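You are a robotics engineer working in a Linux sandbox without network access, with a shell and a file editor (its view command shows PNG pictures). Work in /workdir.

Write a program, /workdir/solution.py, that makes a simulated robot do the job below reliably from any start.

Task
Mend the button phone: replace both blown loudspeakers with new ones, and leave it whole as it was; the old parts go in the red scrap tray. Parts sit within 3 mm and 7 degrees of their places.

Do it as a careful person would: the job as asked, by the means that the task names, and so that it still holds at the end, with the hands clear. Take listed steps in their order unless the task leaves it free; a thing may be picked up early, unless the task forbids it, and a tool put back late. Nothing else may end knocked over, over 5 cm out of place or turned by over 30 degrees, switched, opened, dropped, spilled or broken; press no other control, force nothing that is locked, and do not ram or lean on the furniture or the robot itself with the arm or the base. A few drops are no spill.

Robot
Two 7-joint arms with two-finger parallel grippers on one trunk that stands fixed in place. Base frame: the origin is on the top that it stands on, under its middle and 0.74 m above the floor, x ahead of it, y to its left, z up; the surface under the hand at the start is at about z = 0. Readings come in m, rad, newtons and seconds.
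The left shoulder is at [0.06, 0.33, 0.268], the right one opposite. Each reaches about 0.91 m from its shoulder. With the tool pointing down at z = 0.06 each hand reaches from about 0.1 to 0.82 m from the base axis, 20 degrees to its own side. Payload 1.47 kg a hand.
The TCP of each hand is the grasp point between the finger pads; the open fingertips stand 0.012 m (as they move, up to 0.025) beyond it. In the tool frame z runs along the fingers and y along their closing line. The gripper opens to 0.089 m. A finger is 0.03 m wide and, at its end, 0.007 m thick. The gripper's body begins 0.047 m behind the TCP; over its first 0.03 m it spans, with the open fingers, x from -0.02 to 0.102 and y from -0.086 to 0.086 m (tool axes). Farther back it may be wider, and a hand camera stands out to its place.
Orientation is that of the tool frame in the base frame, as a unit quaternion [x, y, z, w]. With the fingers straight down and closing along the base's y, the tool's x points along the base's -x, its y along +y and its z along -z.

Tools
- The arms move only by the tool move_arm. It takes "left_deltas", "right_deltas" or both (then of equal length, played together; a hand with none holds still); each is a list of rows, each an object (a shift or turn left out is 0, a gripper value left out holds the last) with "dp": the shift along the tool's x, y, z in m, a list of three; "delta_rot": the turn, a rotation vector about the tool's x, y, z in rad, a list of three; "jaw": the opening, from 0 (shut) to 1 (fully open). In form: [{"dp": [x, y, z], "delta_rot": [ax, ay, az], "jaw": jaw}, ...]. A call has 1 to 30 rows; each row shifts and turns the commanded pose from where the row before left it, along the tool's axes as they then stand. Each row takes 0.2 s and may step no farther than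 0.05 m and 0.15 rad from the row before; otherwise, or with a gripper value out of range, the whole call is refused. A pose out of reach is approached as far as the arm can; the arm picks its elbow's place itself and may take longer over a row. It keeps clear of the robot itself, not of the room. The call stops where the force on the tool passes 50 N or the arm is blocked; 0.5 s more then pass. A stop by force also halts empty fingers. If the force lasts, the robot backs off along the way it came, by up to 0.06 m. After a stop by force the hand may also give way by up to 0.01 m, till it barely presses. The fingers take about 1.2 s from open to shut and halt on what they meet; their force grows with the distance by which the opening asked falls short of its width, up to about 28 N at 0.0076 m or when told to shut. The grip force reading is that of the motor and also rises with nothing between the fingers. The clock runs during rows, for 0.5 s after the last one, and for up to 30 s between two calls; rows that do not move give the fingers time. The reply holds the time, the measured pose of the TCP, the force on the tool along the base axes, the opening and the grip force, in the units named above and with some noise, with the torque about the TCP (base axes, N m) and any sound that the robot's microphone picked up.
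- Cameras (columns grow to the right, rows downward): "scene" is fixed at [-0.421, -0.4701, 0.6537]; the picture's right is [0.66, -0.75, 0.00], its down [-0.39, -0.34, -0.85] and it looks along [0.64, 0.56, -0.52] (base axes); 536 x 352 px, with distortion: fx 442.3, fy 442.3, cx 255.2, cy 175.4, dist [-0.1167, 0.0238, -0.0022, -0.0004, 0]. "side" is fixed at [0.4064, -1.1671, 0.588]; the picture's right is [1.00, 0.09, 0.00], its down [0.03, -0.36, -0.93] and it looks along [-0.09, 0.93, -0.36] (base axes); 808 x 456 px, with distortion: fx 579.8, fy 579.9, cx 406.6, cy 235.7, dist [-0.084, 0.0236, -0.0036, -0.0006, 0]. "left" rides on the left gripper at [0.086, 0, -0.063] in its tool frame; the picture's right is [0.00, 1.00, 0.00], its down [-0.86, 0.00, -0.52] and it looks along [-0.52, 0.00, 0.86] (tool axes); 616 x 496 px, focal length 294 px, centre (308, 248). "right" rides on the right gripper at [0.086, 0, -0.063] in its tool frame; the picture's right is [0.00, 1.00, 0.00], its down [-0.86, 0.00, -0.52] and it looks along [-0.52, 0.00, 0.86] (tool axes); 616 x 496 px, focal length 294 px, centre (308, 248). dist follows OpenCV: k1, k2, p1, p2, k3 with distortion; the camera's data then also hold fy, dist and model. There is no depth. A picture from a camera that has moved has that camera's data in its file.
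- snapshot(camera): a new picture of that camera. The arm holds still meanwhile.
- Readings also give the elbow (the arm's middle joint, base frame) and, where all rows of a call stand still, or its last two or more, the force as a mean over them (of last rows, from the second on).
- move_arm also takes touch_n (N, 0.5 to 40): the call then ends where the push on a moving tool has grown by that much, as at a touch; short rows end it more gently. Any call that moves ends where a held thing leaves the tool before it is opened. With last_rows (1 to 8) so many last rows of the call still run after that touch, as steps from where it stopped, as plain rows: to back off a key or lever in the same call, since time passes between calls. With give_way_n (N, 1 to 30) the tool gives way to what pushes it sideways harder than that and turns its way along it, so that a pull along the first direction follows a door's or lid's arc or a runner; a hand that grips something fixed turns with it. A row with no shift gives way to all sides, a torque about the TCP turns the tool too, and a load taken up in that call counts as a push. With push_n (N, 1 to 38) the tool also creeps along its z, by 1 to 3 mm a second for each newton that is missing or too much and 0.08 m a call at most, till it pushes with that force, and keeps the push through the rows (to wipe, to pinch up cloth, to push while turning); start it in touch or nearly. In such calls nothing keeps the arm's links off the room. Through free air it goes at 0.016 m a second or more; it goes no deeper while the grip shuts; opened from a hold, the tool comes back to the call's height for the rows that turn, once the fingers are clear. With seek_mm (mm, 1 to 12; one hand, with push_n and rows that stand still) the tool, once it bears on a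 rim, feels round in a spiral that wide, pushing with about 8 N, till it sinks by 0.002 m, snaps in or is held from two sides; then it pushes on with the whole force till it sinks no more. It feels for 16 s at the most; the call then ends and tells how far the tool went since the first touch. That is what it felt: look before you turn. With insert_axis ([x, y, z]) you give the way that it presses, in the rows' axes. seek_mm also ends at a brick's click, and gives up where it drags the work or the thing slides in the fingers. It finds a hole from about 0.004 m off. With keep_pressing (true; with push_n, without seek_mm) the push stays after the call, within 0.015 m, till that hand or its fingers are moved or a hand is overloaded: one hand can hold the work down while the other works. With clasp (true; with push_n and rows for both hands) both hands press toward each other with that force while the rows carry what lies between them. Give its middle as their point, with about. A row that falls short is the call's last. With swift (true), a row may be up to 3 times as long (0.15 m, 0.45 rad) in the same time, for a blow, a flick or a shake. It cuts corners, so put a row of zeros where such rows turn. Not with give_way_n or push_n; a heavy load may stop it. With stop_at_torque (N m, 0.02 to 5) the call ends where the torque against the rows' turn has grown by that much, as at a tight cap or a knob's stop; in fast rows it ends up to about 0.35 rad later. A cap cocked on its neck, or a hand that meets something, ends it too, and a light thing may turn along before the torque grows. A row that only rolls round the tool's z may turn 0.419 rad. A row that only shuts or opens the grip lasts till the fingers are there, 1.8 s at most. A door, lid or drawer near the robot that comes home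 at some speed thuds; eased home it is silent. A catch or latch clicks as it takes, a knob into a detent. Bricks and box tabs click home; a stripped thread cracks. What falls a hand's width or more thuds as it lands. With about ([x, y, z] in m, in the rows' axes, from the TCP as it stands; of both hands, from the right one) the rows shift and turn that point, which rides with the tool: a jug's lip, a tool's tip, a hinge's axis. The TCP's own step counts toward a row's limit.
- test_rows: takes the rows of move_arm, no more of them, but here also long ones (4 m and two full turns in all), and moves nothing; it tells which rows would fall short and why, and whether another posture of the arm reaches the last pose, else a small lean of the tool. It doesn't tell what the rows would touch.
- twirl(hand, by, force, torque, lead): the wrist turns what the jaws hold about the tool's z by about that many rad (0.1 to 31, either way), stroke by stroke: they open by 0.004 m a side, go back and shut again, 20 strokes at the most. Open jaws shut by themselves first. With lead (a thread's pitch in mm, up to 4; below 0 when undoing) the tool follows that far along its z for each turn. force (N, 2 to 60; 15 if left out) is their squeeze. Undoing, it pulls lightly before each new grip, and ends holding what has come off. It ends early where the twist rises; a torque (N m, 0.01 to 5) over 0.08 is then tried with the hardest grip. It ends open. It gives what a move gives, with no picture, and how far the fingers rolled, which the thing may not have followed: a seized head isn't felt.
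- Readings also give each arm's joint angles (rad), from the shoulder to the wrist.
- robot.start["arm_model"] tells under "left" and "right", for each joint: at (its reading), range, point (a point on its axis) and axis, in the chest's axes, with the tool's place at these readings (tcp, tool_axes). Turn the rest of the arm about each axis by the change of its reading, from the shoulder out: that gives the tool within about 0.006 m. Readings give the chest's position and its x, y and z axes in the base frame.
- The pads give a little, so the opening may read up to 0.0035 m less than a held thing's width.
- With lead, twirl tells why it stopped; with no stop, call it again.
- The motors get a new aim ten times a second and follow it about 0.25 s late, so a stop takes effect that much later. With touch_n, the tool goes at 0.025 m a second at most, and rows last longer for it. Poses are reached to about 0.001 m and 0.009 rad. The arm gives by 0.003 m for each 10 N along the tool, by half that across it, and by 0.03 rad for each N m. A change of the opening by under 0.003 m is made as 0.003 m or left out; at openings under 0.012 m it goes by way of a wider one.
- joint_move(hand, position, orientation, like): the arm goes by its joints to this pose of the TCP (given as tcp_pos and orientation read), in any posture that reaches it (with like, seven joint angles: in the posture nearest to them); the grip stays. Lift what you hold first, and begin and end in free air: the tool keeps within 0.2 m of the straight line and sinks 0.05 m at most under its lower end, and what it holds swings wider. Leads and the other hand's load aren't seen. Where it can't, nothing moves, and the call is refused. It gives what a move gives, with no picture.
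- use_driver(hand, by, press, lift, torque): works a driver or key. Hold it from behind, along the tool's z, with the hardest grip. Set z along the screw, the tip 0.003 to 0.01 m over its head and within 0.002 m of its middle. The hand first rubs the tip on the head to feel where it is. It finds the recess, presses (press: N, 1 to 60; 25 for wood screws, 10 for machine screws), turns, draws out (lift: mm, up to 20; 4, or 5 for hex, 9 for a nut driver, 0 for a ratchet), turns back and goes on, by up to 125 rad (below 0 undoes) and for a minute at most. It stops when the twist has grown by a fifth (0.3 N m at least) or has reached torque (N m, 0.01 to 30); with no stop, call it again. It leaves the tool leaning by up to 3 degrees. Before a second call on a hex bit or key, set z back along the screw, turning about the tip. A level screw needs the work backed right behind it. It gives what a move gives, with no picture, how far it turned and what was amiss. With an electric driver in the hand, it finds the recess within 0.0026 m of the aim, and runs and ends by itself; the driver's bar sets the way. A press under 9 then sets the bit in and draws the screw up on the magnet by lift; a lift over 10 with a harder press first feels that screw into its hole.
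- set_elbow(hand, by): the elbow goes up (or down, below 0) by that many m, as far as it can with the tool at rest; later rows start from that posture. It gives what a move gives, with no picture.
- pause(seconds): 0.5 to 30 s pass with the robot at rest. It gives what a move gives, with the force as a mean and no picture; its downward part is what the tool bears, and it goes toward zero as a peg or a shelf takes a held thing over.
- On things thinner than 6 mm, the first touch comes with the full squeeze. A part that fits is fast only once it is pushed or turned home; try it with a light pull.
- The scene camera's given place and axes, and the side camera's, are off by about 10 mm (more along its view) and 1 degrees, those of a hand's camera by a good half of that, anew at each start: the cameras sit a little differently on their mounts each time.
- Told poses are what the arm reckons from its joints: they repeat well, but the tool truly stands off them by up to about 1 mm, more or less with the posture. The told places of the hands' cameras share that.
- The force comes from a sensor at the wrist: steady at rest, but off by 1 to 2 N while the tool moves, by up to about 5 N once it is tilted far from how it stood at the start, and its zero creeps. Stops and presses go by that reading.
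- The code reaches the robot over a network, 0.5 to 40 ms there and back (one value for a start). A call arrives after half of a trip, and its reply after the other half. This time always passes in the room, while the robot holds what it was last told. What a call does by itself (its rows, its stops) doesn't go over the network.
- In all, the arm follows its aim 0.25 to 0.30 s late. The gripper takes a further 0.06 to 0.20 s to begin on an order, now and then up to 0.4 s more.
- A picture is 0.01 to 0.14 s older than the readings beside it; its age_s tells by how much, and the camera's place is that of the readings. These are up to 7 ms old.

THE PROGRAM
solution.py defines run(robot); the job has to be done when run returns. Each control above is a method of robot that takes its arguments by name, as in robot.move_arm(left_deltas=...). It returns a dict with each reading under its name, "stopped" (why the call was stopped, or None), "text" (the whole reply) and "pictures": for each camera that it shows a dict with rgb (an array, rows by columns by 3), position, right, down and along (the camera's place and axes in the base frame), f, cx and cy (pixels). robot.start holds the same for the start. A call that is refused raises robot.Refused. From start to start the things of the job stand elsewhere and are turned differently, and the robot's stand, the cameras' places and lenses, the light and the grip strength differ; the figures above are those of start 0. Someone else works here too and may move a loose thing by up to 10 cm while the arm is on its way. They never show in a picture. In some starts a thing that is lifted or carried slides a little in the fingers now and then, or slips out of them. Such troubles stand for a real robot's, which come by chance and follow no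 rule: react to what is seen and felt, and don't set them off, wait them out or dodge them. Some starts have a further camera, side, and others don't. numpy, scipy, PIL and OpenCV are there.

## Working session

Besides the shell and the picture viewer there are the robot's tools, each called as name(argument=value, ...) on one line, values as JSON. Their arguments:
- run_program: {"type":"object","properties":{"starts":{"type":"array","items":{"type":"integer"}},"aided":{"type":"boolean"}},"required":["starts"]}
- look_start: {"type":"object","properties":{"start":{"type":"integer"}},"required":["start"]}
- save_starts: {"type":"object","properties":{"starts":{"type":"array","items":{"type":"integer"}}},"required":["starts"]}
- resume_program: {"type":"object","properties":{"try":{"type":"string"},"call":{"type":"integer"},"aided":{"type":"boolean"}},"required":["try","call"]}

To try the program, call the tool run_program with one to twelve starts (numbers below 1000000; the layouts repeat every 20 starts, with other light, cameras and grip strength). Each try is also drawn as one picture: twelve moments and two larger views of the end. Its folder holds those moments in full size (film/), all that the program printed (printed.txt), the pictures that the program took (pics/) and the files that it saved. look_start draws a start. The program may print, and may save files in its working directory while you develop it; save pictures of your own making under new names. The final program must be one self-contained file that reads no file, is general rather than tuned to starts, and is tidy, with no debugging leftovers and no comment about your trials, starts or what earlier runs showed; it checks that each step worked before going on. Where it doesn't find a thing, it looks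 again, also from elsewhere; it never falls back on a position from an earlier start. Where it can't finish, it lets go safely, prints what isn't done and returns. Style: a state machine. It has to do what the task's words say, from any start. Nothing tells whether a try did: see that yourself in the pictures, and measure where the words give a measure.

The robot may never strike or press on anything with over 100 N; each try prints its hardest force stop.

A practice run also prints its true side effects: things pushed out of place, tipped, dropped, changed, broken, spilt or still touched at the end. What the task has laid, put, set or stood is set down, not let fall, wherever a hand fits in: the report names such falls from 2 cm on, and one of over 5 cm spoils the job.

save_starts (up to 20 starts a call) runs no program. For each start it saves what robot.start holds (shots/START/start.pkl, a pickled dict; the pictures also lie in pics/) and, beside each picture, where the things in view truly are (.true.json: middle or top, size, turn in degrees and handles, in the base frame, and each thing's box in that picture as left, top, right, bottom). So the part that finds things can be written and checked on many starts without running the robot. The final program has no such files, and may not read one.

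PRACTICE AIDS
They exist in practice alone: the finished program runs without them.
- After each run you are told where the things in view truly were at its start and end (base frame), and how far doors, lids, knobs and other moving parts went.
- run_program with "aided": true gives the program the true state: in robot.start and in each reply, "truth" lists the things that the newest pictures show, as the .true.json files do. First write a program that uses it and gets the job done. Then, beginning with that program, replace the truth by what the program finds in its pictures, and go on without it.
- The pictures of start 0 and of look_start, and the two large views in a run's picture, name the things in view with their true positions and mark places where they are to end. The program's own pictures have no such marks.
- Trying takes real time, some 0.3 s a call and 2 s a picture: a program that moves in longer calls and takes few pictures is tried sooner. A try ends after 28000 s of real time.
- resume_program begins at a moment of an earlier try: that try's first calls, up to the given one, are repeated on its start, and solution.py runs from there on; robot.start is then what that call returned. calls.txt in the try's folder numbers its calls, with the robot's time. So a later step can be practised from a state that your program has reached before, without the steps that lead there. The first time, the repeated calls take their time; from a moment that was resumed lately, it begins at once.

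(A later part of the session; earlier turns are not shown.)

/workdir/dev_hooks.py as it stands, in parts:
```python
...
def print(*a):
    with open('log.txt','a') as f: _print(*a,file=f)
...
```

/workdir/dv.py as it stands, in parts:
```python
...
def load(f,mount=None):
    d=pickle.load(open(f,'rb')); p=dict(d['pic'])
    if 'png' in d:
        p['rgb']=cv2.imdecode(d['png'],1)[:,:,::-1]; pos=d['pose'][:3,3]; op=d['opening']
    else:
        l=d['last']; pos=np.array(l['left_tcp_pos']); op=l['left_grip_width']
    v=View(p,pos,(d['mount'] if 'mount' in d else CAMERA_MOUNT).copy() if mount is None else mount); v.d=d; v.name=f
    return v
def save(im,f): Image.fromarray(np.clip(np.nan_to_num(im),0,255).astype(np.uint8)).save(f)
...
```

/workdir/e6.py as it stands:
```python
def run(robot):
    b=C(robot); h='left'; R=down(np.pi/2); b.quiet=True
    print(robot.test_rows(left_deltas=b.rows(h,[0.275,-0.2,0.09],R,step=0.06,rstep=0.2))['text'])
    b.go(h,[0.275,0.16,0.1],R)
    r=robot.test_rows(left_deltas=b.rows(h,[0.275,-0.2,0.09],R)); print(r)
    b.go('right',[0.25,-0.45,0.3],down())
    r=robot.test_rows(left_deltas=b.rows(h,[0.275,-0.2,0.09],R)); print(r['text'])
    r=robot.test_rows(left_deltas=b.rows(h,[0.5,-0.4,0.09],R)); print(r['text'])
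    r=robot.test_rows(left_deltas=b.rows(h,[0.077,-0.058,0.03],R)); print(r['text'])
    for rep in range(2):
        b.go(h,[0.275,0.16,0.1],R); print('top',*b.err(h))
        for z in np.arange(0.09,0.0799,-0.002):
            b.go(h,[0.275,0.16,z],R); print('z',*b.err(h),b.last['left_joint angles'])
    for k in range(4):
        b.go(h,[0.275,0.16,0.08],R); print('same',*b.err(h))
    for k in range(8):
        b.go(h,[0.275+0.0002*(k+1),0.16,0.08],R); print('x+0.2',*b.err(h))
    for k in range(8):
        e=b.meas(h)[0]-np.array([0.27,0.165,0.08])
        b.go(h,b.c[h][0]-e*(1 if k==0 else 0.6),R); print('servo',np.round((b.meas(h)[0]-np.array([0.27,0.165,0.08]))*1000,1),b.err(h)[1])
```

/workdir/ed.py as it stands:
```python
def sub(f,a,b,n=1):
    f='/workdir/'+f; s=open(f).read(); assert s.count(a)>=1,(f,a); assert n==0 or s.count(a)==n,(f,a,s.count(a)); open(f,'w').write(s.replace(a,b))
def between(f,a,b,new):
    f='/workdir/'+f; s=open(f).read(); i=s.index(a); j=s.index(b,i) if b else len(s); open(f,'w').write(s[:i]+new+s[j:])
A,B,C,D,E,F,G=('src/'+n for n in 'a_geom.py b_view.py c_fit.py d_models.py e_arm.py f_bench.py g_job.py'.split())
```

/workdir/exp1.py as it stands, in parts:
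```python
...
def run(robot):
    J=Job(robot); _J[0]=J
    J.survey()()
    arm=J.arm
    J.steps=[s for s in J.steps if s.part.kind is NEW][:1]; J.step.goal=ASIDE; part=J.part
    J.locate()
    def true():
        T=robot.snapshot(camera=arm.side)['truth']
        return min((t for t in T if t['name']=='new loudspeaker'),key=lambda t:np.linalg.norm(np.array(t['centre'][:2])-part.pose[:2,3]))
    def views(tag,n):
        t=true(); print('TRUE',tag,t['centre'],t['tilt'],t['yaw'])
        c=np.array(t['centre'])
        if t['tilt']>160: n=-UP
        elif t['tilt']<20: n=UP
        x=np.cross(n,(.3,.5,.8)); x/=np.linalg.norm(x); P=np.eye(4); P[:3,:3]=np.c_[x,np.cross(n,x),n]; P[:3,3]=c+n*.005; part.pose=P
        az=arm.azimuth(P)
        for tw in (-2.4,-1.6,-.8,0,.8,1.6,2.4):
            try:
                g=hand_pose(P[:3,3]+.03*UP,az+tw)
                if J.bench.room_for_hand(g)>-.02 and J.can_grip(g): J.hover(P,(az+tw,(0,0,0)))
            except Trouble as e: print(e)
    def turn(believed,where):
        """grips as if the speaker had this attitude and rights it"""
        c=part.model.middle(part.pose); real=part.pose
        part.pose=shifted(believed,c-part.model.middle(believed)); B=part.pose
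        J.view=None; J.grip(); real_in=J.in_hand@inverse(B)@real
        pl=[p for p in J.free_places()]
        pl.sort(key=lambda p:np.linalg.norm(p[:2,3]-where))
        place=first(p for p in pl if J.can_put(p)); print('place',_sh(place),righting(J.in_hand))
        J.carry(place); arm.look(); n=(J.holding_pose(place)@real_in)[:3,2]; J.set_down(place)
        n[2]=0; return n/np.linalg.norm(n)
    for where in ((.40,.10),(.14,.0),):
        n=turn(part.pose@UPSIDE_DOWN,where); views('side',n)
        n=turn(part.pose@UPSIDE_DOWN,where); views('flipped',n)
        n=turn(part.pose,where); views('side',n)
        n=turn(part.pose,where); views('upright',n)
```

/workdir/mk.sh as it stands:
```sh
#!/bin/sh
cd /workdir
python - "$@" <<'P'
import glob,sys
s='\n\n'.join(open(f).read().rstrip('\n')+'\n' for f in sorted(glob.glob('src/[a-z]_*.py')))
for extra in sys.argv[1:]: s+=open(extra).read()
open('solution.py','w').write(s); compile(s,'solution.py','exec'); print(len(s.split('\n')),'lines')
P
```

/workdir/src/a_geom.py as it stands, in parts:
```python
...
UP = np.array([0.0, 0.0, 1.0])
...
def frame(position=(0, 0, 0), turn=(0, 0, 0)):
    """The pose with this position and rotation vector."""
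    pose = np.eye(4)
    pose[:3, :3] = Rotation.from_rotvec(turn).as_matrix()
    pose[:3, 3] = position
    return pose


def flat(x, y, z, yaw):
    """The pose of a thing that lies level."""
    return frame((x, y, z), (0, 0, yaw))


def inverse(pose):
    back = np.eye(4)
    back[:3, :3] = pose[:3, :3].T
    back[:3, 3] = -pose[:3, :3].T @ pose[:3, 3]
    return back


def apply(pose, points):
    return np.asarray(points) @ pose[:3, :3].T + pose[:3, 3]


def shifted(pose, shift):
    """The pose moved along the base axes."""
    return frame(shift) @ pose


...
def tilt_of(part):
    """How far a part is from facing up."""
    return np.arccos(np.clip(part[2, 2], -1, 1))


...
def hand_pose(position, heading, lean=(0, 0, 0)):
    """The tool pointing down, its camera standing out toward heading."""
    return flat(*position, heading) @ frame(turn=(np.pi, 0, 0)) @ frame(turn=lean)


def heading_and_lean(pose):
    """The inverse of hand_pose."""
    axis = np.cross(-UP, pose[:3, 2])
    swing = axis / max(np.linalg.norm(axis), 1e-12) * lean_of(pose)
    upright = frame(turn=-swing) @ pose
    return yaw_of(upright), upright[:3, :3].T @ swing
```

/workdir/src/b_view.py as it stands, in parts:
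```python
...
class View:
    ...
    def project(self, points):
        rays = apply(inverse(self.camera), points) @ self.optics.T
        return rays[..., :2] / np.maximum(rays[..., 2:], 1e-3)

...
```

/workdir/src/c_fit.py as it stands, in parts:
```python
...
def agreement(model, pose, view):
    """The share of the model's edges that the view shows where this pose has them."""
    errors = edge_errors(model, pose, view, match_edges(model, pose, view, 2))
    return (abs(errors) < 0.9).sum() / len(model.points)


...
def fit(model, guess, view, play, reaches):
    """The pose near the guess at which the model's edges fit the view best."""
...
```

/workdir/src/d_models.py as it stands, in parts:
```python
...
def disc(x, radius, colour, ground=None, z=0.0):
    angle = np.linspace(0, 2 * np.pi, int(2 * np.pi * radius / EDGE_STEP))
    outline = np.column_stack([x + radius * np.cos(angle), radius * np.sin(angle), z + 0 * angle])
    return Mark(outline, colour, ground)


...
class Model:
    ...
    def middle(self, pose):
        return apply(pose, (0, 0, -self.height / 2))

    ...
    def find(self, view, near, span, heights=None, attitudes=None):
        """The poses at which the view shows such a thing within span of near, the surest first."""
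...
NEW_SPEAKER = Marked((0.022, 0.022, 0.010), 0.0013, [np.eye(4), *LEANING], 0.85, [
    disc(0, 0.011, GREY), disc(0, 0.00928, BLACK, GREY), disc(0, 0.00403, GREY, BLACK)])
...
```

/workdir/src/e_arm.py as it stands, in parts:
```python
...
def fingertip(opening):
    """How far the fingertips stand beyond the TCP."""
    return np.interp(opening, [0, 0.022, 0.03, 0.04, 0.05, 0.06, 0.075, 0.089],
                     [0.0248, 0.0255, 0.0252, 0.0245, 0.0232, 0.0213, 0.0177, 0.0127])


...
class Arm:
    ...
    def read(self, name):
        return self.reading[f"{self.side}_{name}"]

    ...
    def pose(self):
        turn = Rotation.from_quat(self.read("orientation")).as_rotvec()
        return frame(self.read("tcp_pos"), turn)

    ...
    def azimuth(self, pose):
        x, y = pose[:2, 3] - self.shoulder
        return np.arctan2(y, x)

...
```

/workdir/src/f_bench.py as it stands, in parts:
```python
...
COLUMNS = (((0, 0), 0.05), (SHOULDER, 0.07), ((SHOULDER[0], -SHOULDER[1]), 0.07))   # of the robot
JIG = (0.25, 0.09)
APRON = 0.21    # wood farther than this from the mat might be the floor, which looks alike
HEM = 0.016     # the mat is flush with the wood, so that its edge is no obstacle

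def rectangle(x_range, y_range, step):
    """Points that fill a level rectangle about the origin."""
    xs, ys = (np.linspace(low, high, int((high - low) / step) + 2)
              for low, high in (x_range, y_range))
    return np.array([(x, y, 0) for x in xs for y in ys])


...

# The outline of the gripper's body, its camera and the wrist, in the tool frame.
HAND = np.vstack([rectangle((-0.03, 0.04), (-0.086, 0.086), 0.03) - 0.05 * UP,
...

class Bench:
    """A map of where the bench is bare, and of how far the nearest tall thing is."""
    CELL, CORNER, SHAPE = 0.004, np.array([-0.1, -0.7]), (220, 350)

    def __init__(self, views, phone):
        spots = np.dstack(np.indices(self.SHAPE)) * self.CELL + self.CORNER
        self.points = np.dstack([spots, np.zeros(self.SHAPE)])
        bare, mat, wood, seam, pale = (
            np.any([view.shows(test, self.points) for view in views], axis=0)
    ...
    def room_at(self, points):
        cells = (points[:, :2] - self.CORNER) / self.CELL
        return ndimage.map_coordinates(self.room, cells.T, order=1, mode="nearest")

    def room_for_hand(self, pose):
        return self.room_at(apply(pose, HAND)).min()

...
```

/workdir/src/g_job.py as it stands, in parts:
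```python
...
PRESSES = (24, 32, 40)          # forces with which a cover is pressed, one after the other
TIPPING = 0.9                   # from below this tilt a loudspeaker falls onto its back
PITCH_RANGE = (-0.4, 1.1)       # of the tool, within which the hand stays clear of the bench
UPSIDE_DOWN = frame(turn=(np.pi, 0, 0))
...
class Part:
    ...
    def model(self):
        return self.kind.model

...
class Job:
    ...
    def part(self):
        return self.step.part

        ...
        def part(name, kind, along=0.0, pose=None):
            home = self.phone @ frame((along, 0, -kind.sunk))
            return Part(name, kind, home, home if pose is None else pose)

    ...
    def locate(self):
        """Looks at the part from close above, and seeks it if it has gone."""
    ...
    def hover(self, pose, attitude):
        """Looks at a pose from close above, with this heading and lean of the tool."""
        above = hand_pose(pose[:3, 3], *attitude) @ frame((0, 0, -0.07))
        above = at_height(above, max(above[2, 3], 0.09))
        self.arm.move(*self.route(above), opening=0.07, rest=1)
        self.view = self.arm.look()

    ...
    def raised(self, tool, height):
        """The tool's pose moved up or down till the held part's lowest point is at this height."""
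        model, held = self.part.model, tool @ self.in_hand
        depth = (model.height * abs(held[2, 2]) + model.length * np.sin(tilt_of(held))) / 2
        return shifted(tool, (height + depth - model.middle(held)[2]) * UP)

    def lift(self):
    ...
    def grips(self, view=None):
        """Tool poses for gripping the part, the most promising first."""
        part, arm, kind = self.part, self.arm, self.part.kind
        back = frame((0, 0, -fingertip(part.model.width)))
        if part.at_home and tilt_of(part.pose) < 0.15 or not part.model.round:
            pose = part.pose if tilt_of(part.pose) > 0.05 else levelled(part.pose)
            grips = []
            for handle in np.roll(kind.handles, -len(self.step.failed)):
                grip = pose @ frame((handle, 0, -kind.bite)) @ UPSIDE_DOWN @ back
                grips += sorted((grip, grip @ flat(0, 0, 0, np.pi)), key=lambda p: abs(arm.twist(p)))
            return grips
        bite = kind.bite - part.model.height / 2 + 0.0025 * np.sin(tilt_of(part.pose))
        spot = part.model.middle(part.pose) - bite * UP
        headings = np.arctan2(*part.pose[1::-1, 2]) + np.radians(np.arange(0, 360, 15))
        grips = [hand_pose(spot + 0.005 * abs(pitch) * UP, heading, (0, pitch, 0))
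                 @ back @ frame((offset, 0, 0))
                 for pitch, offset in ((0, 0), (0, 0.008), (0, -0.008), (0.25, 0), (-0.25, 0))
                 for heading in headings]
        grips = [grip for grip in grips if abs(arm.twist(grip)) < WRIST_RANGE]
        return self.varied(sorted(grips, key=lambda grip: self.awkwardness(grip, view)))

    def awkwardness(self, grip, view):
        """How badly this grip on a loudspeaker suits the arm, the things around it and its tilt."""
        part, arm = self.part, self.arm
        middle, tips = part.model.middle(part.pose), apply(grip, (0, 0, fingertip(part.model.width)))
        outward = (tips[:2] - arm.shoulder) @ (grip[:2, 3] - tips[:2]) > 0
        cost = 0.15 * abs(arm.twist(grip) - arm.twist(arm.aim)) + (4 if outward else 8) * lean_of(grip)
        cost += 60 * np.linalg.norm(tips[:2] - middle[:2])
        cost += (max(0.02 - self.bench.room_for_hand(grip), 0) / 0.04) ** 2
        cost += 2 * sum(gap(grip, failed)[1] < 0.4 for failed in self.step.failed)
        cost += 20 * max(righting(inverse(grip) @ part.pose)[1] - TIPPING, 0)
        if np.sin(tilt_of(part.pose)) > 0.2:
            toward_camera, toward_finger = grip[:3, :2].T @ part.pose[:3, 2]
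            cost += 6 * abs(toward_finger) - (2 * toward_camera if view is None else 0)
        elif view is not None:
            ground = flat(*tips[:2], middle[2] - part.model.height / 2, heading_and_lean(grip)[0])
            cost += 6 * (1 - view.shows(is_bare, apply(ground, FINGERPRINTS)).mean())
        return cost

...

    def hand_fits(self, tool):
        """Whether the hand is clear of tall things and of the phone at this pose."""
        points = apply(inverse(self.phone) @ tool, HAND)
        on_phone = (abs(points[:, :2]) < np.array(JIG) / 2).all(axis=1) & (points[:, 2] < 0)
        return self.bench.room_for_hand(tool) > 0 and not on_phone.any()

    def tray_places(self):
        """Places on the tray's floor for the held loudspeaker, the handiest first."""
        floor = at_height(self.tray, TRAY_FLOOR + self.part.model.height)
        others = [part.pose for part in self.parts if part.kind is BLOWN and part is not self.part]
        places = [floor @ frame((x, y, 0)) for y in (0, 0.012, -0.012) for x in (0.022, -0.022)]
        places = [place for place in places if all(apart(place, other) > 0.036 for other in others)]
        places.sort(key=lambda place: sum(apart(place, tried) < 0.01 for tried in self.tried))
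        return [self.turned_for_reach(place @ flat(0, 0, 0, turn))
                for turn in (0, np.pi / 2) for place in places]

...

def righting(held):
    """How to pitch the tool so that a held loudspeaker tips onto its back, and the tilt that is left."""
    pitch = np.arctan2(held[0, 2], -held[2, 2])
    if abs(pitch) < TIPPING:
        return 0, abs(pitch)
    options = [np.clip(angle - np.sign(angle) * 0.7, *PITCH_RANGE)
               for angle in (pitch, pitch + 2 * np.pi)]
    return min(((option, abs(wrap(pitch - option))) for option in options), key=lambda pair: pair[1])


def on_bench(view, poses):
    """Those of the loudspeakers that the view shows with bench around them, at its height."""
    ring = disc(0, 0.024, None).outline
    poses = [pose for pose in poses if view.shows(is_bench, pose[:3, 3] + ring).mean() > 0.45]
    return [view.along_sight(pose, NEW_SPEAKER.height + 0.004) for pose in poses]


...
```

```bash
cd /workdir; for s in 0 16 11; do echo == $s; grep -E "TRUE|place|calibrate|detour|touch_n|no reach|stopped|blocked" runs/020_start$s/log.txt | cut -c1-190 | tail -42; done
```

```text
== 0
      no reach left [167.1  48.7  23.9] -45 1.1
      no reach left [163.1  88.7  23.9] -45 1.1
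      no reach left [115.1 104.7  23.9] -45 1.1
      no reach left [168.3 115.9  23.9] 0 1.1
      no reach left [168.3 159.9  23.9] 0 1.1
place [368.  264.   10.    0.    0.  -89.7] (np.float64(1.1), np.float64(1.7920858297672568))
       202.4 {'touch_n': 4}   [368.6 288.2  27.2] [-0.6, -0.7, -0.1] 0.0216
       203.9 {'touch_n': 3.0} row 5 (left hand): touch  [368.7 288.   24.9] [-0.6, -1.0, 0.7] 0.0216
TRUE side [0.366, 0.252, 0.005] 0 20.0
      no reach left [366. 252.  40.] -152 0.0
      no reach left [366. 252.  40.] -106 0.0
      no reach left [366. 252.  40.] -60 0.0
      no reach left [366. 252.  40.] 77 0.0
      no reach left [366. 252.  40.] 123 0.0
       218.5 {'touch_n': 4}   [371.6 254.6  30.2] [-0.2, -0.4, 0.3] 0.0336
      no reach left [143.9  31.2  23.3] -90 1.1
      no reach left [143.9  71.2  23.3] -90 1.1
      no reach left [167.5  48.3  23.3] -45 1.1
      no reach left [163.5  88.3  23.3] -45 1.1
      no reach left [115.5 104.3  23.3] -45 1.1
      no reach left [168.8 115.9  23.3] 0 1.1
      no reach left [168.8 159.9  23.3] 0 1.1
place [276.  324.   10.    0.    0.  -89.7] (np.float64(1.1), np.float64(1.7926267788827266))
       232.8 {'touch_n': 4}   [275.9 347.   26.9] [-0.4, -0.8, -0.1] 0.0216
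       234.3 {'touch_n': 3.0} row 5 (left hand): touch  [275.8 346.8  24.9] [-0.5, -0.8, 0.7] 0.0216
TRUE flipped [0.276, 0.313, 0.005] 0 -100.0
      no reach left [276. 313.  40.] 87 0.0
      no reach left [276. 313.  40.] 133 0.0
       255.3 {'touch_n': 4}   [276.1 313.2  29.5] [-0.4, -0.6, 0.3] 0.0336
place [180.   -4.   10.    0.    0.  -89.7] (0, np.float64(0.0015312928765431708))
       267.1 {'touch_n': 4}   [180.   -3.7  33.1] [-0.5, -0.3, 0.0] 0.0216
       268.8 {'touch_n': 3.0} row 6 (left hand): touch  [180.2  -3.3  29.5] [-0.6, -0.6, 0.4] 0.0216
TRUE side [0.18, -0.002, 0.005] 0 125.0
      no reach left [180.  -2.  40.] 22 0.0
      no reach left [180.  -2.  40.] 67 0.0
       289.6 {'touch_n': 4}   [179.9  -2.1  29.2] [-0.4, -0.6, 0.3] 0.0336
place [156.   56.   10.    0.    0.  -89.7] (0, np.float64(0.001932540638763432))
       299.8 {'touch_n': 4}   [155.9  55.7  32.6] [-0.5, -0.6, 0.2] 0.022
       301.7 {'touch_n': 3.0} row 7 (left hand): touch  [156.2  56.1  29.1] [-0.2, -0.4, 0.6] 0.022
TRUE upright [0.156, 0.056, 0.005] 0 65.0
      no reach left [156.  56.  40.] 21 0.0
      no reach left [156.  56.  40.] 67 0.0
== 16
      no reach left [178.4 191.4 113.2] -90 0.45
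    calibrate (array([175.1, 160.3,  46.2,   0. ,   0. , -89.8]), array([ 3.3, -3.8,  1.3, -0.1, -0.2, -0.2]))
       57.4 {'touch_n': 4}   [330.8  10.4  36.6] [-0.1, -0.2, 0.1] 0.0343
place [396.    0.   10.    0.    0.   45.2] (np.float64(1.1), np.float64(1.1983435896642964))
      detour [array([331.1,  10.4,  82.1]), array([315.9,  -2.5,  82.1]), array([380.7, -15.4,  82.1]), array([380.7, -15.4,  71.9])]
       73.1 {'touch_n': 4}   [381.  -15.5  27.5] [-0.3, -0.5, -0.7] 0.0213
       74.7 {'touch_n': 3.0} row 5 (left hand): touch  [380.6 -15.9  25.3] [0.2, -0.6, -0.3] 0.0213
TRUE side [0.401, 0.001, 0.011] 90 -56.0
      detour [array([380.6, -15.4, 105.2]), array([389.7, -48.5, 105.2]), array([397.5,  -2.5, 105.2]), array([397.5,  -2.5,  90. ])]
      no reach left [401.    1.   33.2] 45 0.0
      no reach left [396.6  -3.5  33.7] 45 0.25
      no reach left [405.4   5.5  33.7] 45 0.25
       99.9 {'touch_n': 4}   [400.9   0.4  33.5] [0.3, -0.4, 0.1] 0.0335
      no reach left [434.4  -9.7  20.7] 45 1.1
      no reach left [437.6 -30.3  20.7] -135 1.1
      no reach left [386.3 -62.4  20.7] -45 1.1
place [ 424.  -124.    10.     0.     0.   -89.8] (np.float64(1.1), np.float64(0.46880320266074627))
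       109.3  row 19 (left hand): the arm was blocked (forearm on something outside); the commanded pose is now the measured one  [419.7 -86.1  82.7] [0.6, 0.4, 0.0] 0.0224
== 11
       114.0 {'touch_n': 3.0} row 6 (left hand): touch  [432.3 207.4  24.8] [0.8, 0.1, 1.3] 0.022
TRUE flipped [0.43, 0.172, 0.005] 0 -143.0
      detour [array([429.8, 172.3, 105. ]), array([401.6, 200.4,  98.6]), array([430., 172., 105.]), array([430., 172.,  90.])]
      no reach left [430. 172.  40.] 69 0.0
      no reach left [430. 172.  40.] 114 0.0
      no reach left [430.  172.   29.7] 120 0.0
      no reach left [430.  172.   29.7] 75 0.0
       138.1 {'touch_n': 4}   [430.5 172.2  29.5] [-0.2, 0.0, 0.1] 0.0335
place [372.  104.   10.    0.    0.  -89.9] (0, np.float64(0.001983502879434635))
       148.6 {'touch_n': 4}   [372.1 105.1  33.2] [-0.1, 0.0, 0.1] 0.022
       150.4 {'touch_n': 3.0} row 6 (left hand): touch  [372.4 104.9  29.6] [0.1, -0.1, 0.2] 0.022
TRUE side [0.373, 0.103, 0.005] 0 -69.0
      no reach left [373. 103.  40.] 56 0.0
      no reach left [373. 103.  40.] 102 0.0
      no reach left [373.  103.   29.7] 45 0.0
       171.6 {'touch_n': 4}   [372.8 102.7  29.4] [-0.1, 0.1, 0.3] 0.0335
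place [384.   52.   10.    0.    0.  -89.9] (0, np.float64(0.0019835028794347458))
       182.5 {'touch_n': 4}   [383.9  52.   32.9] [-0.1, 0.1, 0.0] 0.0217
       184.3 {'touch_n': 3.0} row 7 (left hand): touch  [383.9  52.1  29.3] [-0.1, 0.2, 0.5] 0.0217
TRUE upright [0.384, 0.052, 0.005] 0 -144.0
      no reach left [384.  52.  40.] 51 0.0
      no reach left [384.  52.  40.] 97 0.0
       200.9 {'touch_n': 4}   [382.4  46.4  30.2] [0.0, 0.0, -0.1] 0.0335
      no reach left [144.   15.5  23.2] -90 1.1
      no reach left [167.4  48.6  23.2] -45 1.1
      no reach left [123.4  96.6  23.2] -45 1.1
      no reach left [163.4  88.6  23.2] -45 1.1
      no reach left [168.5 116.   23.2] 0 1.1
      no reach left [168.5 160.   23.2] 0 1.1
place [276.  324.   10.    0.    0.  -89.9] (np.float64(1.1), np.float64(1.7892640686297892))
       212.6 {'touch_n': 4}   [276.3 346.9  26. ] [0.9, 0.5, 0.7] 0.0217
       214.2 {'touch_n': 3.0} row 5 (left hand): touch  [276.3 347.3  25. ] [1.1, 0.3, 1.3] 0.0217
TRUE side [0.277, 0.326, 0.011] 90 179.0
      no reach left [277. 331.  41.] 92 0.0
      no reach left [277. 331.  41.] 138 0.0
       239.0 {'touch_n': 4}   [277.  326.5  32.4] [0.3, 0.1, 0.1] 0.0335
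      no reach left [144.   11.2  18.8] -90 1.1
      no reach left [166.4  49.6  18.8] -45 1.1
      no reach left [126.4  93.6  18.8] -45 1.1
      no reach left [166.4  89.6  18.8] -45 1.1
place [ 112.   120.    10.     0.     0.  -134.9] (np.float64(1.1), np.float64(0.47221064849542493))
       251.2 {'touch_n': 4} row 11 (left hand): touch  [125.9 133.9  24.9] [0.8, 0.4, 1.0] 0.0217
```

View /workdir/runs/020_start16/film.png

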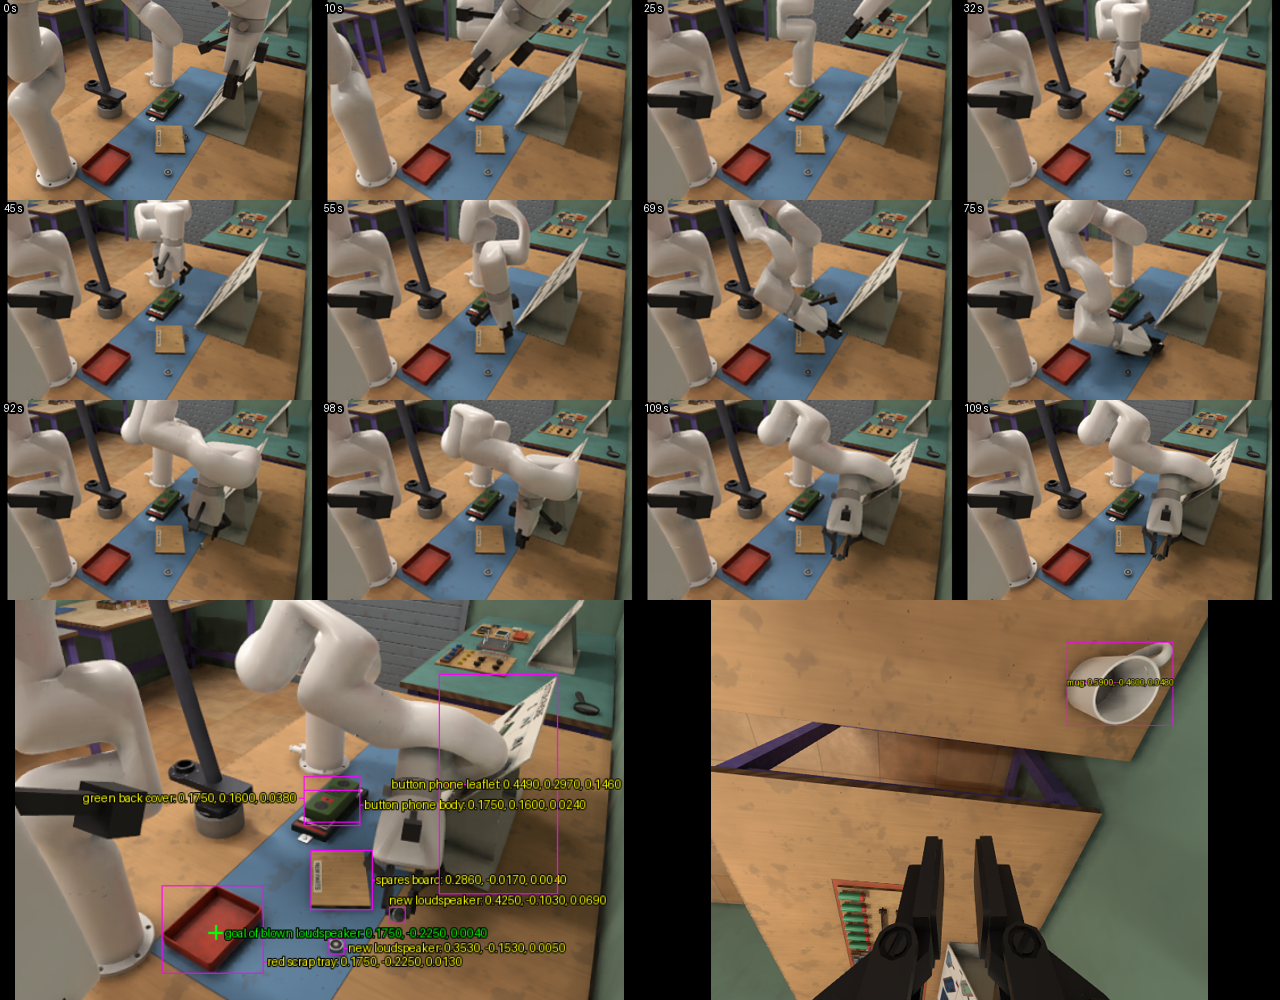

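```bash
cd /workdir; python - <<'X'
from ed import *
between(F,"# The outline of the gripper's body","class Bench:",'''# The gripper's body, its camera and the wrist, in the tool frame.
HAND = np.vstack([rectangle((-0.03, 0.04), (-0.086, 0.086), 0.03) - 0.05 * UP,
                  rectangle((0.04, 0.11), (-0.05, 0.05), 0.03) - 0.05 * UP,
                  *(rectangle((-0.03, 0.04), (-0.05, 0.05), 0.04) - z * UP for z in (0.12, 0.2)),
                  *(rectangle((-0.08, 0.08), (-0.1, 0.1), 0.05) - z * UP for z in (0.3, 0.38))])


''')
sub(F,"        return self.room_at(apply(pose, HAND)).min()","""        points = apply(pose, HAND)
        return self.room_at(points[points[:, 2] < TALL]).min(initial=1)""")
sub(F,"JIG = (0.25, 0.09)\n","JIG = (0.25, 0.09)\nTALL = 0.28     # nothing on the bench is taller than this\n")
between(G,"def righting(held):","def on_bench(",'''def righting(held):
    """How to pitch the tool so that a held loudspeaker tips toward its back; and the tilt then left."""
    tilt = np.arctan2(held[0, 2], -held[2, 2])
    if tilt < -2.2:
        tilt += 2 * np.pi
    pitch = np.clip(tilt - 0.7 * np.sign(tilt), *PITCH_RANGE) if abs(tilt) > TIPPING else 0
    return pitch, abs(tilt - pitch)


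''')
sub(G,"PITCH_RANGE = (-0.4, 1.1) ","PITCH_RANGE = (-0.4, 1.15)")
sub(G,"for pitch, offset in ((0, 0), (0, 0.008), (0, -0.008), (0.25, 0), (-0.25, 0))\n                 for heading in headings]","for pitch, offset in GRIP_STYLES for heading in headings]")
sub(G,"TIPPING = 0.9 ","""# A loudspeaker is gripped with this pitch of the tool, and this far off the middle of the fingers.
GRIP_STYLES = ((0, 0), (0, 0.008), (0, -0.008), (0.25, 0), (-0.25, 0), (-0.4, 0))
TIPPING = 0.9 """)
sub(G,'''        """The tool's pose moved up or down till the held part's lowest point is at this height."""''','''        """The tool's pose moved up or down till the held part and the fingers end at this height."""''')
sub(G,"""        return shifted(tool, (height + depth - model.middle(held)[2]) * UP)
""","""        corners = apply(tool, [(x, 0, fingertip(model.width)) for x in (-0.015, 0.015)])
        return shifted(tool, (height - min(model.middle(held)[2] - depth, *corners[:, 2])) * UP)
""")
sub(G,"""        cost += (max(0.02 - self.bench.room_for_hand(grip), 0) / 0.04) ** 2
""","""        cost += (max(0.02 - self.bench.room_for_hand(grip), 0) / 0.04) ** 2
        cost += 10 * self.touches_phone(grip)
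""")
between(G,"    def hand_fits(self, tool):","    def tray_places(",'''    def hand_fits(self, tool):
        return self.bench.room_for_hand(tool) > 0 and not self.touches_phone(tool)

    def touches_phone(self, tool):
        points = apply(inverse(self.phone) @ tool, HAND)
        return ((abs(points[:, :2]) < np.array(JIG) / 2).all(axis=1) & (points[:, 2] < 0)).any()

''')
sub('exp1.py',"(-2.4,-1.6,-.8,0,.8,1.6,2.4)","(-2.4,-1.2,0,1.2,2.4)")
sub('exp1.py',"((.40,.10),(.14,.0),)","((.40,.0),(.5,-.2),)")
sub('exp1.py',"        c=np.array(t['centre'])\n        if t['tilt']>160: n=-UP\n        elif t['tilt']<20: n=UP\n","""        c=np.array(t['centre'])
        if t['tilt']>160 or t['tilt']<20:
            J.hover(flat(*c,0),(arm.azimuth(flat(*c,0)),(0,0,0)))
            n=UP if NEW_SPEAKER.find(J.view,flat(*c,0),.01,[.01]) else -UP; print('TRUE face',n)
""")
between('exp1.py',"    for where in",None,'''    def turned(want):
        """the attitude to pretend so that righting leads to the wanted one"""
        return part.pose if want else part.pose@UPSIDE_DOWN
    for where in ((.40,.0),(.5,-.2)):
        for want in (0,1):
            for k in range(3):
                n=turn(turned(want),where); views('after',n)
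                if part.pose[2,2]*(2*want-1)>.9: break
''')
X
./mk.sh dev_hooks.py exp1.py
```

```text
1541 lines
```

run_program(starts=[0,16,11], aided=true)

```text
start 0: the program crashed; ended at 293 s after 210 calls; force stops 0; side effects: none; picture: runs/021_start0/film.png
truly, at the start (base frame, m): new loudspeaker middle [0.077, -0.058, 0.005], turned 178.0 degrees; new loudspeaker middle [0.397, 0.078, 0.005], turned 174.0 degrees; button phone body middle [0.275, 0.16, 0.024], turned -90.0 degrees; green back cover middle [0.275, 0.16, 0.038], turned -90.0 degrees; red scrap tray top [0.275, -0.225, 0.004], turned -90.0 degrees; spares board middle [0.275, -0.06, 0.004], turned -90.0 degrees; button phone leaflet middle [0.638, 0.102, 0.133], turned -96.0 degrees; red scrap tray middle [0.275, -0.225, 0.013], turned -90.0 degrees
truly, at the end (base frame, m): 
Traceback (most recent call last):
  File "solution.py", line 1539, in run
    n=turn(turned(want),where); views('after',n)
                                ~~~~~^^^^^^^^^^^
  File "solution.py", line 1511, in views
    t=true(); print('TRUE',tag,t['centre'],t['tilt'],t['yaw'])
  File "solution.py", line 1509, in true
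    return min((t for t in T if t['name']=='new loudspeaker'),key=lambda t:np.linalg.norm(np.array(t['centre'][:2])-part.pose[:2,3]))
ValueError: min() iterable argument is empty

start 16: the program crashed; ended at 56 s after 38 calls; force stops 0; side effects: none; picture: runs/021_start16/film.png
truly, at the start (base frame, m): new loudspeaker middle [0.333, 0.015, 0.01], turned -157.0 degrees; new loudspeaker middle [0.353, -0.153, 0.005], turned 105.0 degrees; button phone body middle [0.175, 0.16, 0.024], turned -90.0 degrees; green back cover middle [0.175, 0.16, 0.038], turned -90.0 degrees; red scrap tray top [0.175, -0.225, 0.004], turned -90.0 degrees; button phone leaflet middle [0.426, 0.297, 0.133], turned -89.0 degrees; spares board middle [0.286, -0.017, 0.004], turned -60.0 degrees; red scrap tray middle [0.175, -0.225, 0.013], turned -90.0 degrees
truly, at the end (base frame, m): new loudspeaker middle [0.333, 0.015, 0.01], turned -157.0 degrees; new loudspeaker middle [0.287, -0.162, 0.005], turned 100.0 degrees; button phone body middle [0.175, 0.16, 0.024], turned -90.0 degrees; green back cover middle [0.175, 0.16, 0.038], turned -90.0 degrees; red scrap tray top [0.175, -0.225, 0.004], turned -90.0 degrees; spares board middle [0.286, -0.017, 0.004], turned -60.0 degrees; red scrap tray middle [0.175, -0.225, 0.013], turned -90.0 degrees; mug middle [0.59, -0.46, 0.048], turned 50.0 degrees
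Traceback (most recent call last):
  File "solution.py", line 1539, in run
    n=turn(turned(want),where); views('after',n)
  File "solution.py", line 1527, in turn
    J.view=None; J.grip(); real_in=J.in_hand@inverse(B)@real
                 ~~~~~~^^
  File "solution.py", line 1453, in g
    r=f(self,*a,**k)
  File "solution.py", line 914, in grip
    raise Trouble(f"the fingers missed the {part.name}")
<run_path>.Trouble: the fingers missed the new loudspeaker

start 11: the program crashed; ended at 148 s after 101 calls; force stops 0; side effects: none; picture: runs/021_start11/film.png
truly, at the start (base frame, m): new loudspeaker middle [0.356, 0.199, 0.005], turned 13.0 degrees; new loudspeaker middle [0.323, -0.024, 0.013], turned -29.0 degrees; button phone body middle [0.275, 0.16, 0.024], turned -90.0 degrees; green back cover middle [0.275, 0.16, 0.038], turned -90.0 degrees; red scrap tray top [0.275, -0.225, 0.004], turned -90.0 degrees; spares board middle [0.287, -0.063, 0.004], turned -90.0 degrees; button phone leaflet middle [0.605, 0.138, 0.133], turned -107.0 degrees; red scrap tray middle [0.275, -0.225, 0.013], turned -90.0 degrees
truly, at the end (base frame, m): 
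Traceback (most recent call last):
  File "solution.py", line 1539, in run
    n=turn(turned(want),where); views('after',n)
                                ~~~~~^^^^^^^^^^^
  File "solution.py", line 1511, in views
    t=true(); print('TRUE',tag,t['centre'],t['tilt'],t['yaw'])
  File "solution.py", line 1509, in true
    return min((t for t in T if t['name']=='new loudspeaker'),key=lambda t:np.linalg.norm(np.array(t['centre'][:2])-part.pose[:2,3]))
ValueError: min() iterable argument is empty
```

```bash
cd /workdir; for s in 0 16 11; do echo == $s; grep -E "TRUE|place|detour|touch_n|recogn|stopped|blocked" runs/021_start$s/log.txt | cut -c1-150 | tail -32; done; tail -8 runs/021_start16/log.txt | cut -c1-200
```

```text
== 0
place [444.  140.   10.    0.    0.  -90.2] (np.float64(1.15), np.float64(1.573309732370611))
       60.9 {'touch_n': 4}   [443.4 164.3  28.4] [-0.3, -0.1, -0.2] 0.022
       62.8 {'touch_n': 3.0} row 7 (left hand): touch  [443.6 164.3  24.2] [-0.5, -0.2, 0.3] 0.022
TRUE after [0.442, 0.127, 0.005] 0 159.0
TRUE face [0. 0. 1.]
       97.7 {'touch_n': 4}   [439.8 117.9  30.3] [-0.4, -0.5, 0.2] 0.0336
place [408.   -4.   10.    0.    0.  -90.2] (np.float64(1.15), np.float64(1.5906846632682727))
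       110.0 {'touch_n': 4}   [408.9  21.1  27.9] [-0.4, -0.5, -0.2] 0.022
       111.8 {'touch_n': 3.0} row 6 (left hand): touch  [408.6  22.   24.3] [-0.3, -0.4, 0.4] 0.022
TRUE after [0.411, -0.014, 0.005] 0 171.0
TRUE face [0. 0. 1.]
       144.5 {'touch_n': 4}   [413.8 -23.   29.7] [-0.2, -0.5, 0.3] 0.0344
place [408.  176.   10.    0.    0.  -90.2] (np.float64(1.15), np.float64(1.5918150550018595))
       156.4 {'touch_n': 4}   [408.9 201.2  27.8] [-0.5, -0.4, -0.1] 0.022
       158.5 {'touch_n': 3.0} row 8 (left hand): touch  [409.1 201.1  24.2] [-0.3, -0.5, 0.5] 0.022
TRUE after [0.409, 0.163, 0.005] 0 134.0
TRUE face [0. 0. 1.]
       187.1 {'touch_n': 4}   [409.3 162.6  29.6] [-0.4, -0.3, 0.3] 0.0336
place [364.  152.   10.    0.    0.  -90.2] (0, np.float64(0.002803717888383235))
       200.5 {'touch_n': 4}   [364.9 151.9  33.4] [-0.4, -0.5, 0.1] 0.022
       202.4 {'touch_n': 3.0} row 7 (left hand): touch  [364.9 152.1  29.8] [-0.4, -0.6, 0.3] 0.022
TRUE after [0.365, 0.152, 0.005] 0 -59.0
TRUE face [0. 0. 1.]
       230.6 {'touch_n': 4}   [370.3 160.   30. ] [-0.3, -0.6, 0.1] 0.0336
place [444.  212.   10.    0.    0.  -90.2] (np.float64(1.15), np.float64(1.5940256117420786))
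       246.6 {'touch_n': 4}   [444.  236.8  27.8] [-0.3, -0.7, 0.0] 0.022
       248.3 {'touch_n': 3.0} row 6 (left hand): touch  [444.1 236.9  24.4] [-0.5, -0.9, 0.5] 0.022
TRUE after [0.445, 0.216, 0.011] 90 -179.0
       277.6 {'touch_n': 4}   [444.7 216.3  33.5] [-0.3, -0.6, 0.3] 0.0336
place [368.  -44.   10.    0.    0.  -90.2] (np.float64(0.8736251702108233), np.float64(0.7))
       288.7 {'touch_n': 4}   [368.2 -27.5  32.4] [-0.4, -0.5, 0.2] 0.0216
       290.4 {'touch_n': 3.0} row 6 (left hand): touch  [368.2 -27.1  28.2] [-0.3, -0.4, 0.7] 0.0216
== 16
    recognise (array([ 353.6, -152. ,   10. ,   -0.8,    0.6,  155.6]), '', '')
       52.9 {'touch_n': 4}   [ 362.7 -151.9   29.7] [0.2, -0.3, 0.5] 0.0343
== 11
    recognise (array([323.3, -23.2,  18. ,   0.5,  -0.5,  33.6]), '', '')
       59.2 {'touch_n': 4}   [330.9 -17.5  37.8] [0.1, -0.1, 0.3] 0.0341
place [408. 140.  10.   0.   0. -90.] (np.float64(1.15), np.float64(1.583177900429598))
       75.0 {'touch_n': 4}   [407.5 164.6  27.9] [0.8, 0.3, 0.6] 0.022
       77.0 {'touch_n': 3.0} row 8 (left hand): touch  [407.7 164.7  23.9] [0.8, 0.1, 1.5] 0.022
TRUE after [0.407, 0.128, 0.005] 0 -146.0
TRUE face [0. 0. 1.]
       102.2 {'touch_n': 4}   [404.8 118.4  30.1] [-0.2, 0.0, -0.3] 0.0335
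place [436. 192.  10.   0.   0. -90.] (np.float64(1.15), np.float64(1.5948472181630442))
       114.5 {'touch_n': 4}   [436.2 217.2  29.2] [0.8, 0.4, 0.5] 0.0217
       116.6 {'touch_n': 3.0} row 8 (left hand): touch  [436.2 217.   23.7] [1.0, 0.2, 1.3] 0.0217
TRUE after [0.437, 0.194, 0.011] 90 178.0
       131.7 {'touch_n': 4}   [437.2 194.   33.4] [0.0, -0.2, 0.1] 0.0344
place [436. 244.  10.   0.   0. -90.] (np.float64(0.8736250516915429), np.float64(0.7))
       142.9 {'touch_n': 4}   [435.7 260.3  31.7] [0.4, 0.1, 0.4] 0.0217
       144.9 {'touch_n': 3.0} row 7 (left hand): touch  [435.5 260.7  27.6] [0.7, 0.4, 1.1] 0.0217
      look v008 
      look v009 
    calibrate (array([175.1, 160.4,  45.7,   0. ,   0. , -89.8]), array([ 3. , -3.8,  1.9, -0.1, -0. , -0.2]))
42s locate new loudspeaker left
      look v010 [([0.333, 0.015, 0.01], -157.0, 33), ([0.353, -0.153, 0.005], 105.0, 0)]
    recognise (array([ 353.6, -152. ,   10. ,   -0.8,    0.6,  155.6]), '', '')
47s grip new loudspeaker left
       52.9 {'touch_n': 4}   [ 362.7 -151.9   29.7] [0.2, -0.3, 0.5] 0.0343
```

```bash
cd /workdir; cat > tmp/c2.py <<'E'
exec(open('/workdir/dv.py').read())
UD=frame(turn=(np.pi,0,0))
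ims=[]
for s in (0,11):
  for f in sorted(glob.glob(f'runs/021_start{s}/v*.pkl')):
    v=load(f)
    if v.d['in_hand'] is None: continue
    P=v.tool@v.d['in_hand']; h=60
    c=v.project(P[:3,3]).astype(int); im=np.pad(v.rgb,((h,h),(h,h),(0,0)))[c[1]:c[1]+2*h,c[0]:c[0]+2*h]
    im=np.ascontiguousarray(cv2.resize(im*1.5,None,fx=3,fy=3,interpolation=cv2.INTER_CUBIC))
    r=[(agreement(NEW_SPEAKER,p,v),p) for p in [fit(NEW_SPEAKER,v.tool@frame(v.d['in_hand'][:3,3]*(1,1,0)+(0,0,z))@frame(turn=(0,a,0))@UD,v,(0.004,0.001,0.003,0.005,0.3,0.01),(4,3,2)) for z in (.02,.024) for a in (-.6,-.3,0,.3,.6)]]
    a,p=max(r,key=lambda x:x[0]); H=inverse(v.tool)@p
    for q in (v.project(apply(p,disc(0,.011,None).outline))-c+h+.5)*3: cv2.circle(im,tuple(q.astype(int)),1,(0,255,0))
    B=v.d['in_hand']
    print(f,round(a,2),np.round(H[:3,3]*1e3,1),round(np.degrees(np.arctan2(H[0,2],-H[2,2]))),'believed',np.round(B[:3,3]*1e3,1),round(np.degrees(np.arctan2(B[0,2],-B[2,2]))))
    ims.append(im)
ims+=[ims[0]*0]*(-len(ims)%5)
save(np.vstack([np.hstack(ims[i:i+5]) for i in range(0,len(ims),5)]),'tmp/a.png')
E
python tmp/c2.py; ls runs/021_start11/film
```

```text
runs/021_start0/v012.pkl 1.0 [-2.4 -0.  22.6] -23 believed [ 2.2  0.  31.1] 156
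runs/021_start0/v019.pkl 1.0 [-0.1 -0.  22.5] -24 believed [ 3.3  0.  31.6] 157
runs/021_start0/v026.pkl 1.0 [-0.5 -0.  22.2] -23 believed [ 2.9  0.  31.1] 157
runs/021_start0/v033.pkl 1.0 [ 0.5  0.  19.7] 0 believed [ 0.4  0.  19.6] 0
runs/021_start0/v040.pkl 1.0 [-0.9 -0.  22.2] -23 believed [ 2.8  0.  31.3] 157
runs/021_start0/v046.pkl 0.35 [ 9.7  0.5 12.2] 80 believed [ 5.1  0.  22.5] 90
runs/021_start11/v012.pkl 1.0 [-0.3  0.  21.3] -23 believed [ 2.9  0.  31.3] 157
runs/021_start11/v017.pkl 1.0 [-2.   0.  22.2] -23 believed [ 2.5  0.  31.7] 157
runs/021_start11/v020.pkl 0.37 [11.8 -0.7 14. ] 3 believed [ 4.8  0.  22.3] 90
00_0s.png
01_17s.png
02_30s.png
03_44s.png
04_57s.png
05_72s.png
06_77s.png
07_90s.png
08_102s.png
09_114s.png
10_133s.png
11_148s.png
```

View /workdir/tmp/a.png

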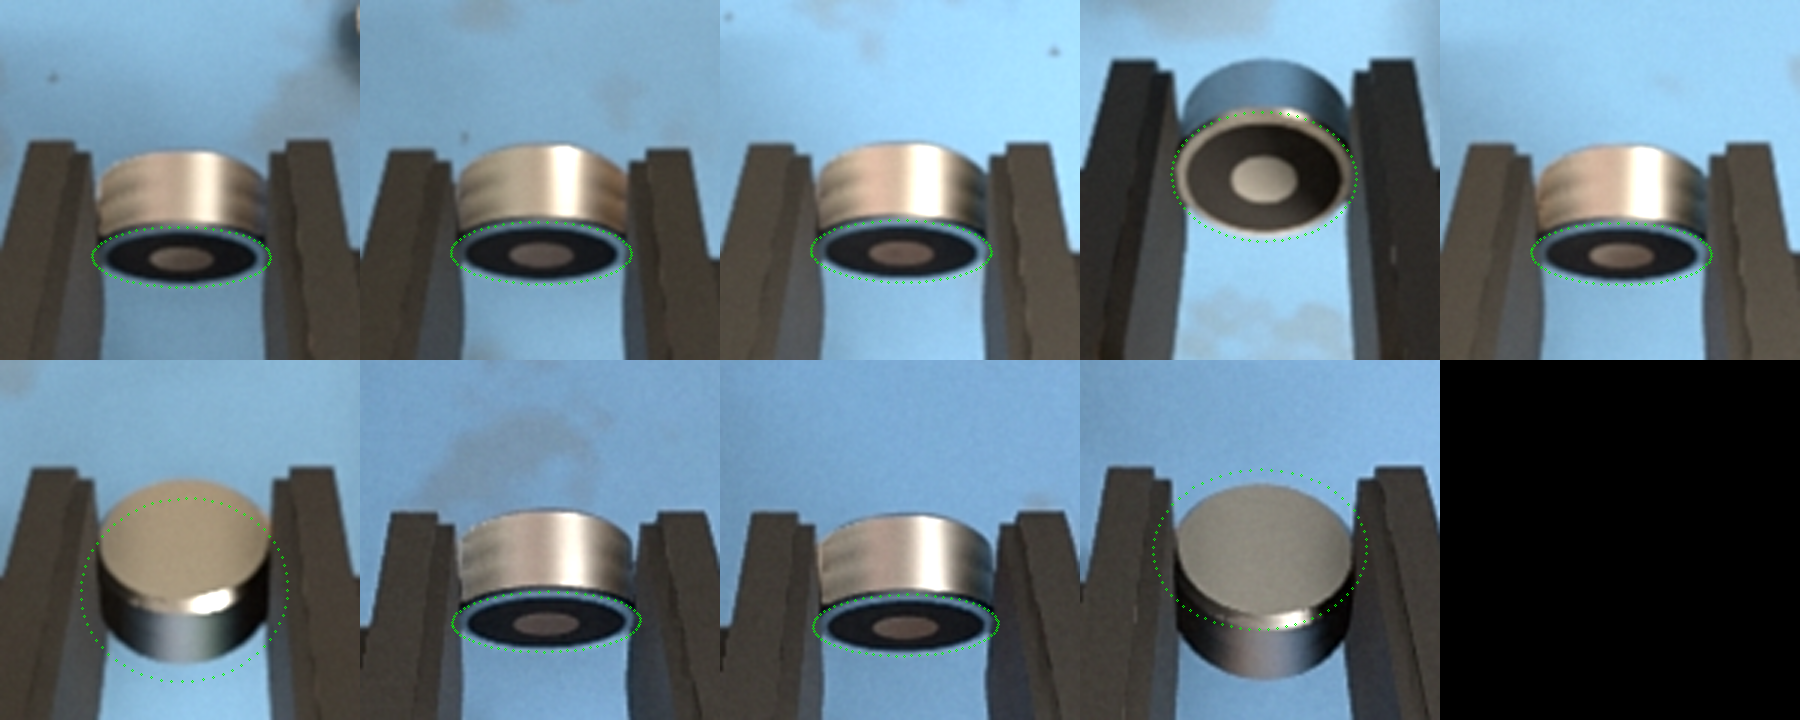

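```bash
cd /workdir; python - <<'X'
from ed import *
sub(G,"GRIP_STYLES = ((0, 0), (0, 0.008), (0, -0.008), (0.25, 0), (-0.25, 0), (-0.4, 0))\n","""GRIP_STYLES = ((0, 0), (0, 0.008), (0, -0.008), (0.25, 0), (-0.25, 0))
FACE_DOWN_STYLES = ((-0.25, 0.006),)
""")
sub(G,"""        grips = [hand_pose(spot + 0.005""","""        styles = FACE_DOWN_STYLES if tilt_of(part.pose) > 2.2 else GRIP_STYLES
        grips = [hand_pose(spot + 0.005""")
sub(G,"for pitch, offset in GRIP_STYLES for heading","for pitch, offset in styles for heading")
sub('exp1.py',"    def true():\n","    def true():\n        J.hover(part.pose,(heading_and_lean(arm.aim)[0],(0,0,0)))\n")
sub('exp1.py',"            J.hover(flat(*c,0),(arm.azimuth(flat(*c,0)),(0,0,0)))\n","")
sub('exp1.py',"flat(*c,0),.01,[.01]","flat(*c,0),.012,[.01]")
sub('exp1.py',"for tw in (-2.4,-1.2,0,1.2,2.4):","for tw in (-2.2,-1,.3,1.6) if n[2]<.5 else ():")
sub('exp1.py',"    J.locate()\n","    J.locate(); J.locate()\n")
sub('exp1.py',"for k in range(3):","for k in range(4):")
X
./mk.sh dev_hooks.py exp1.py
```

```text
1543 lines
```

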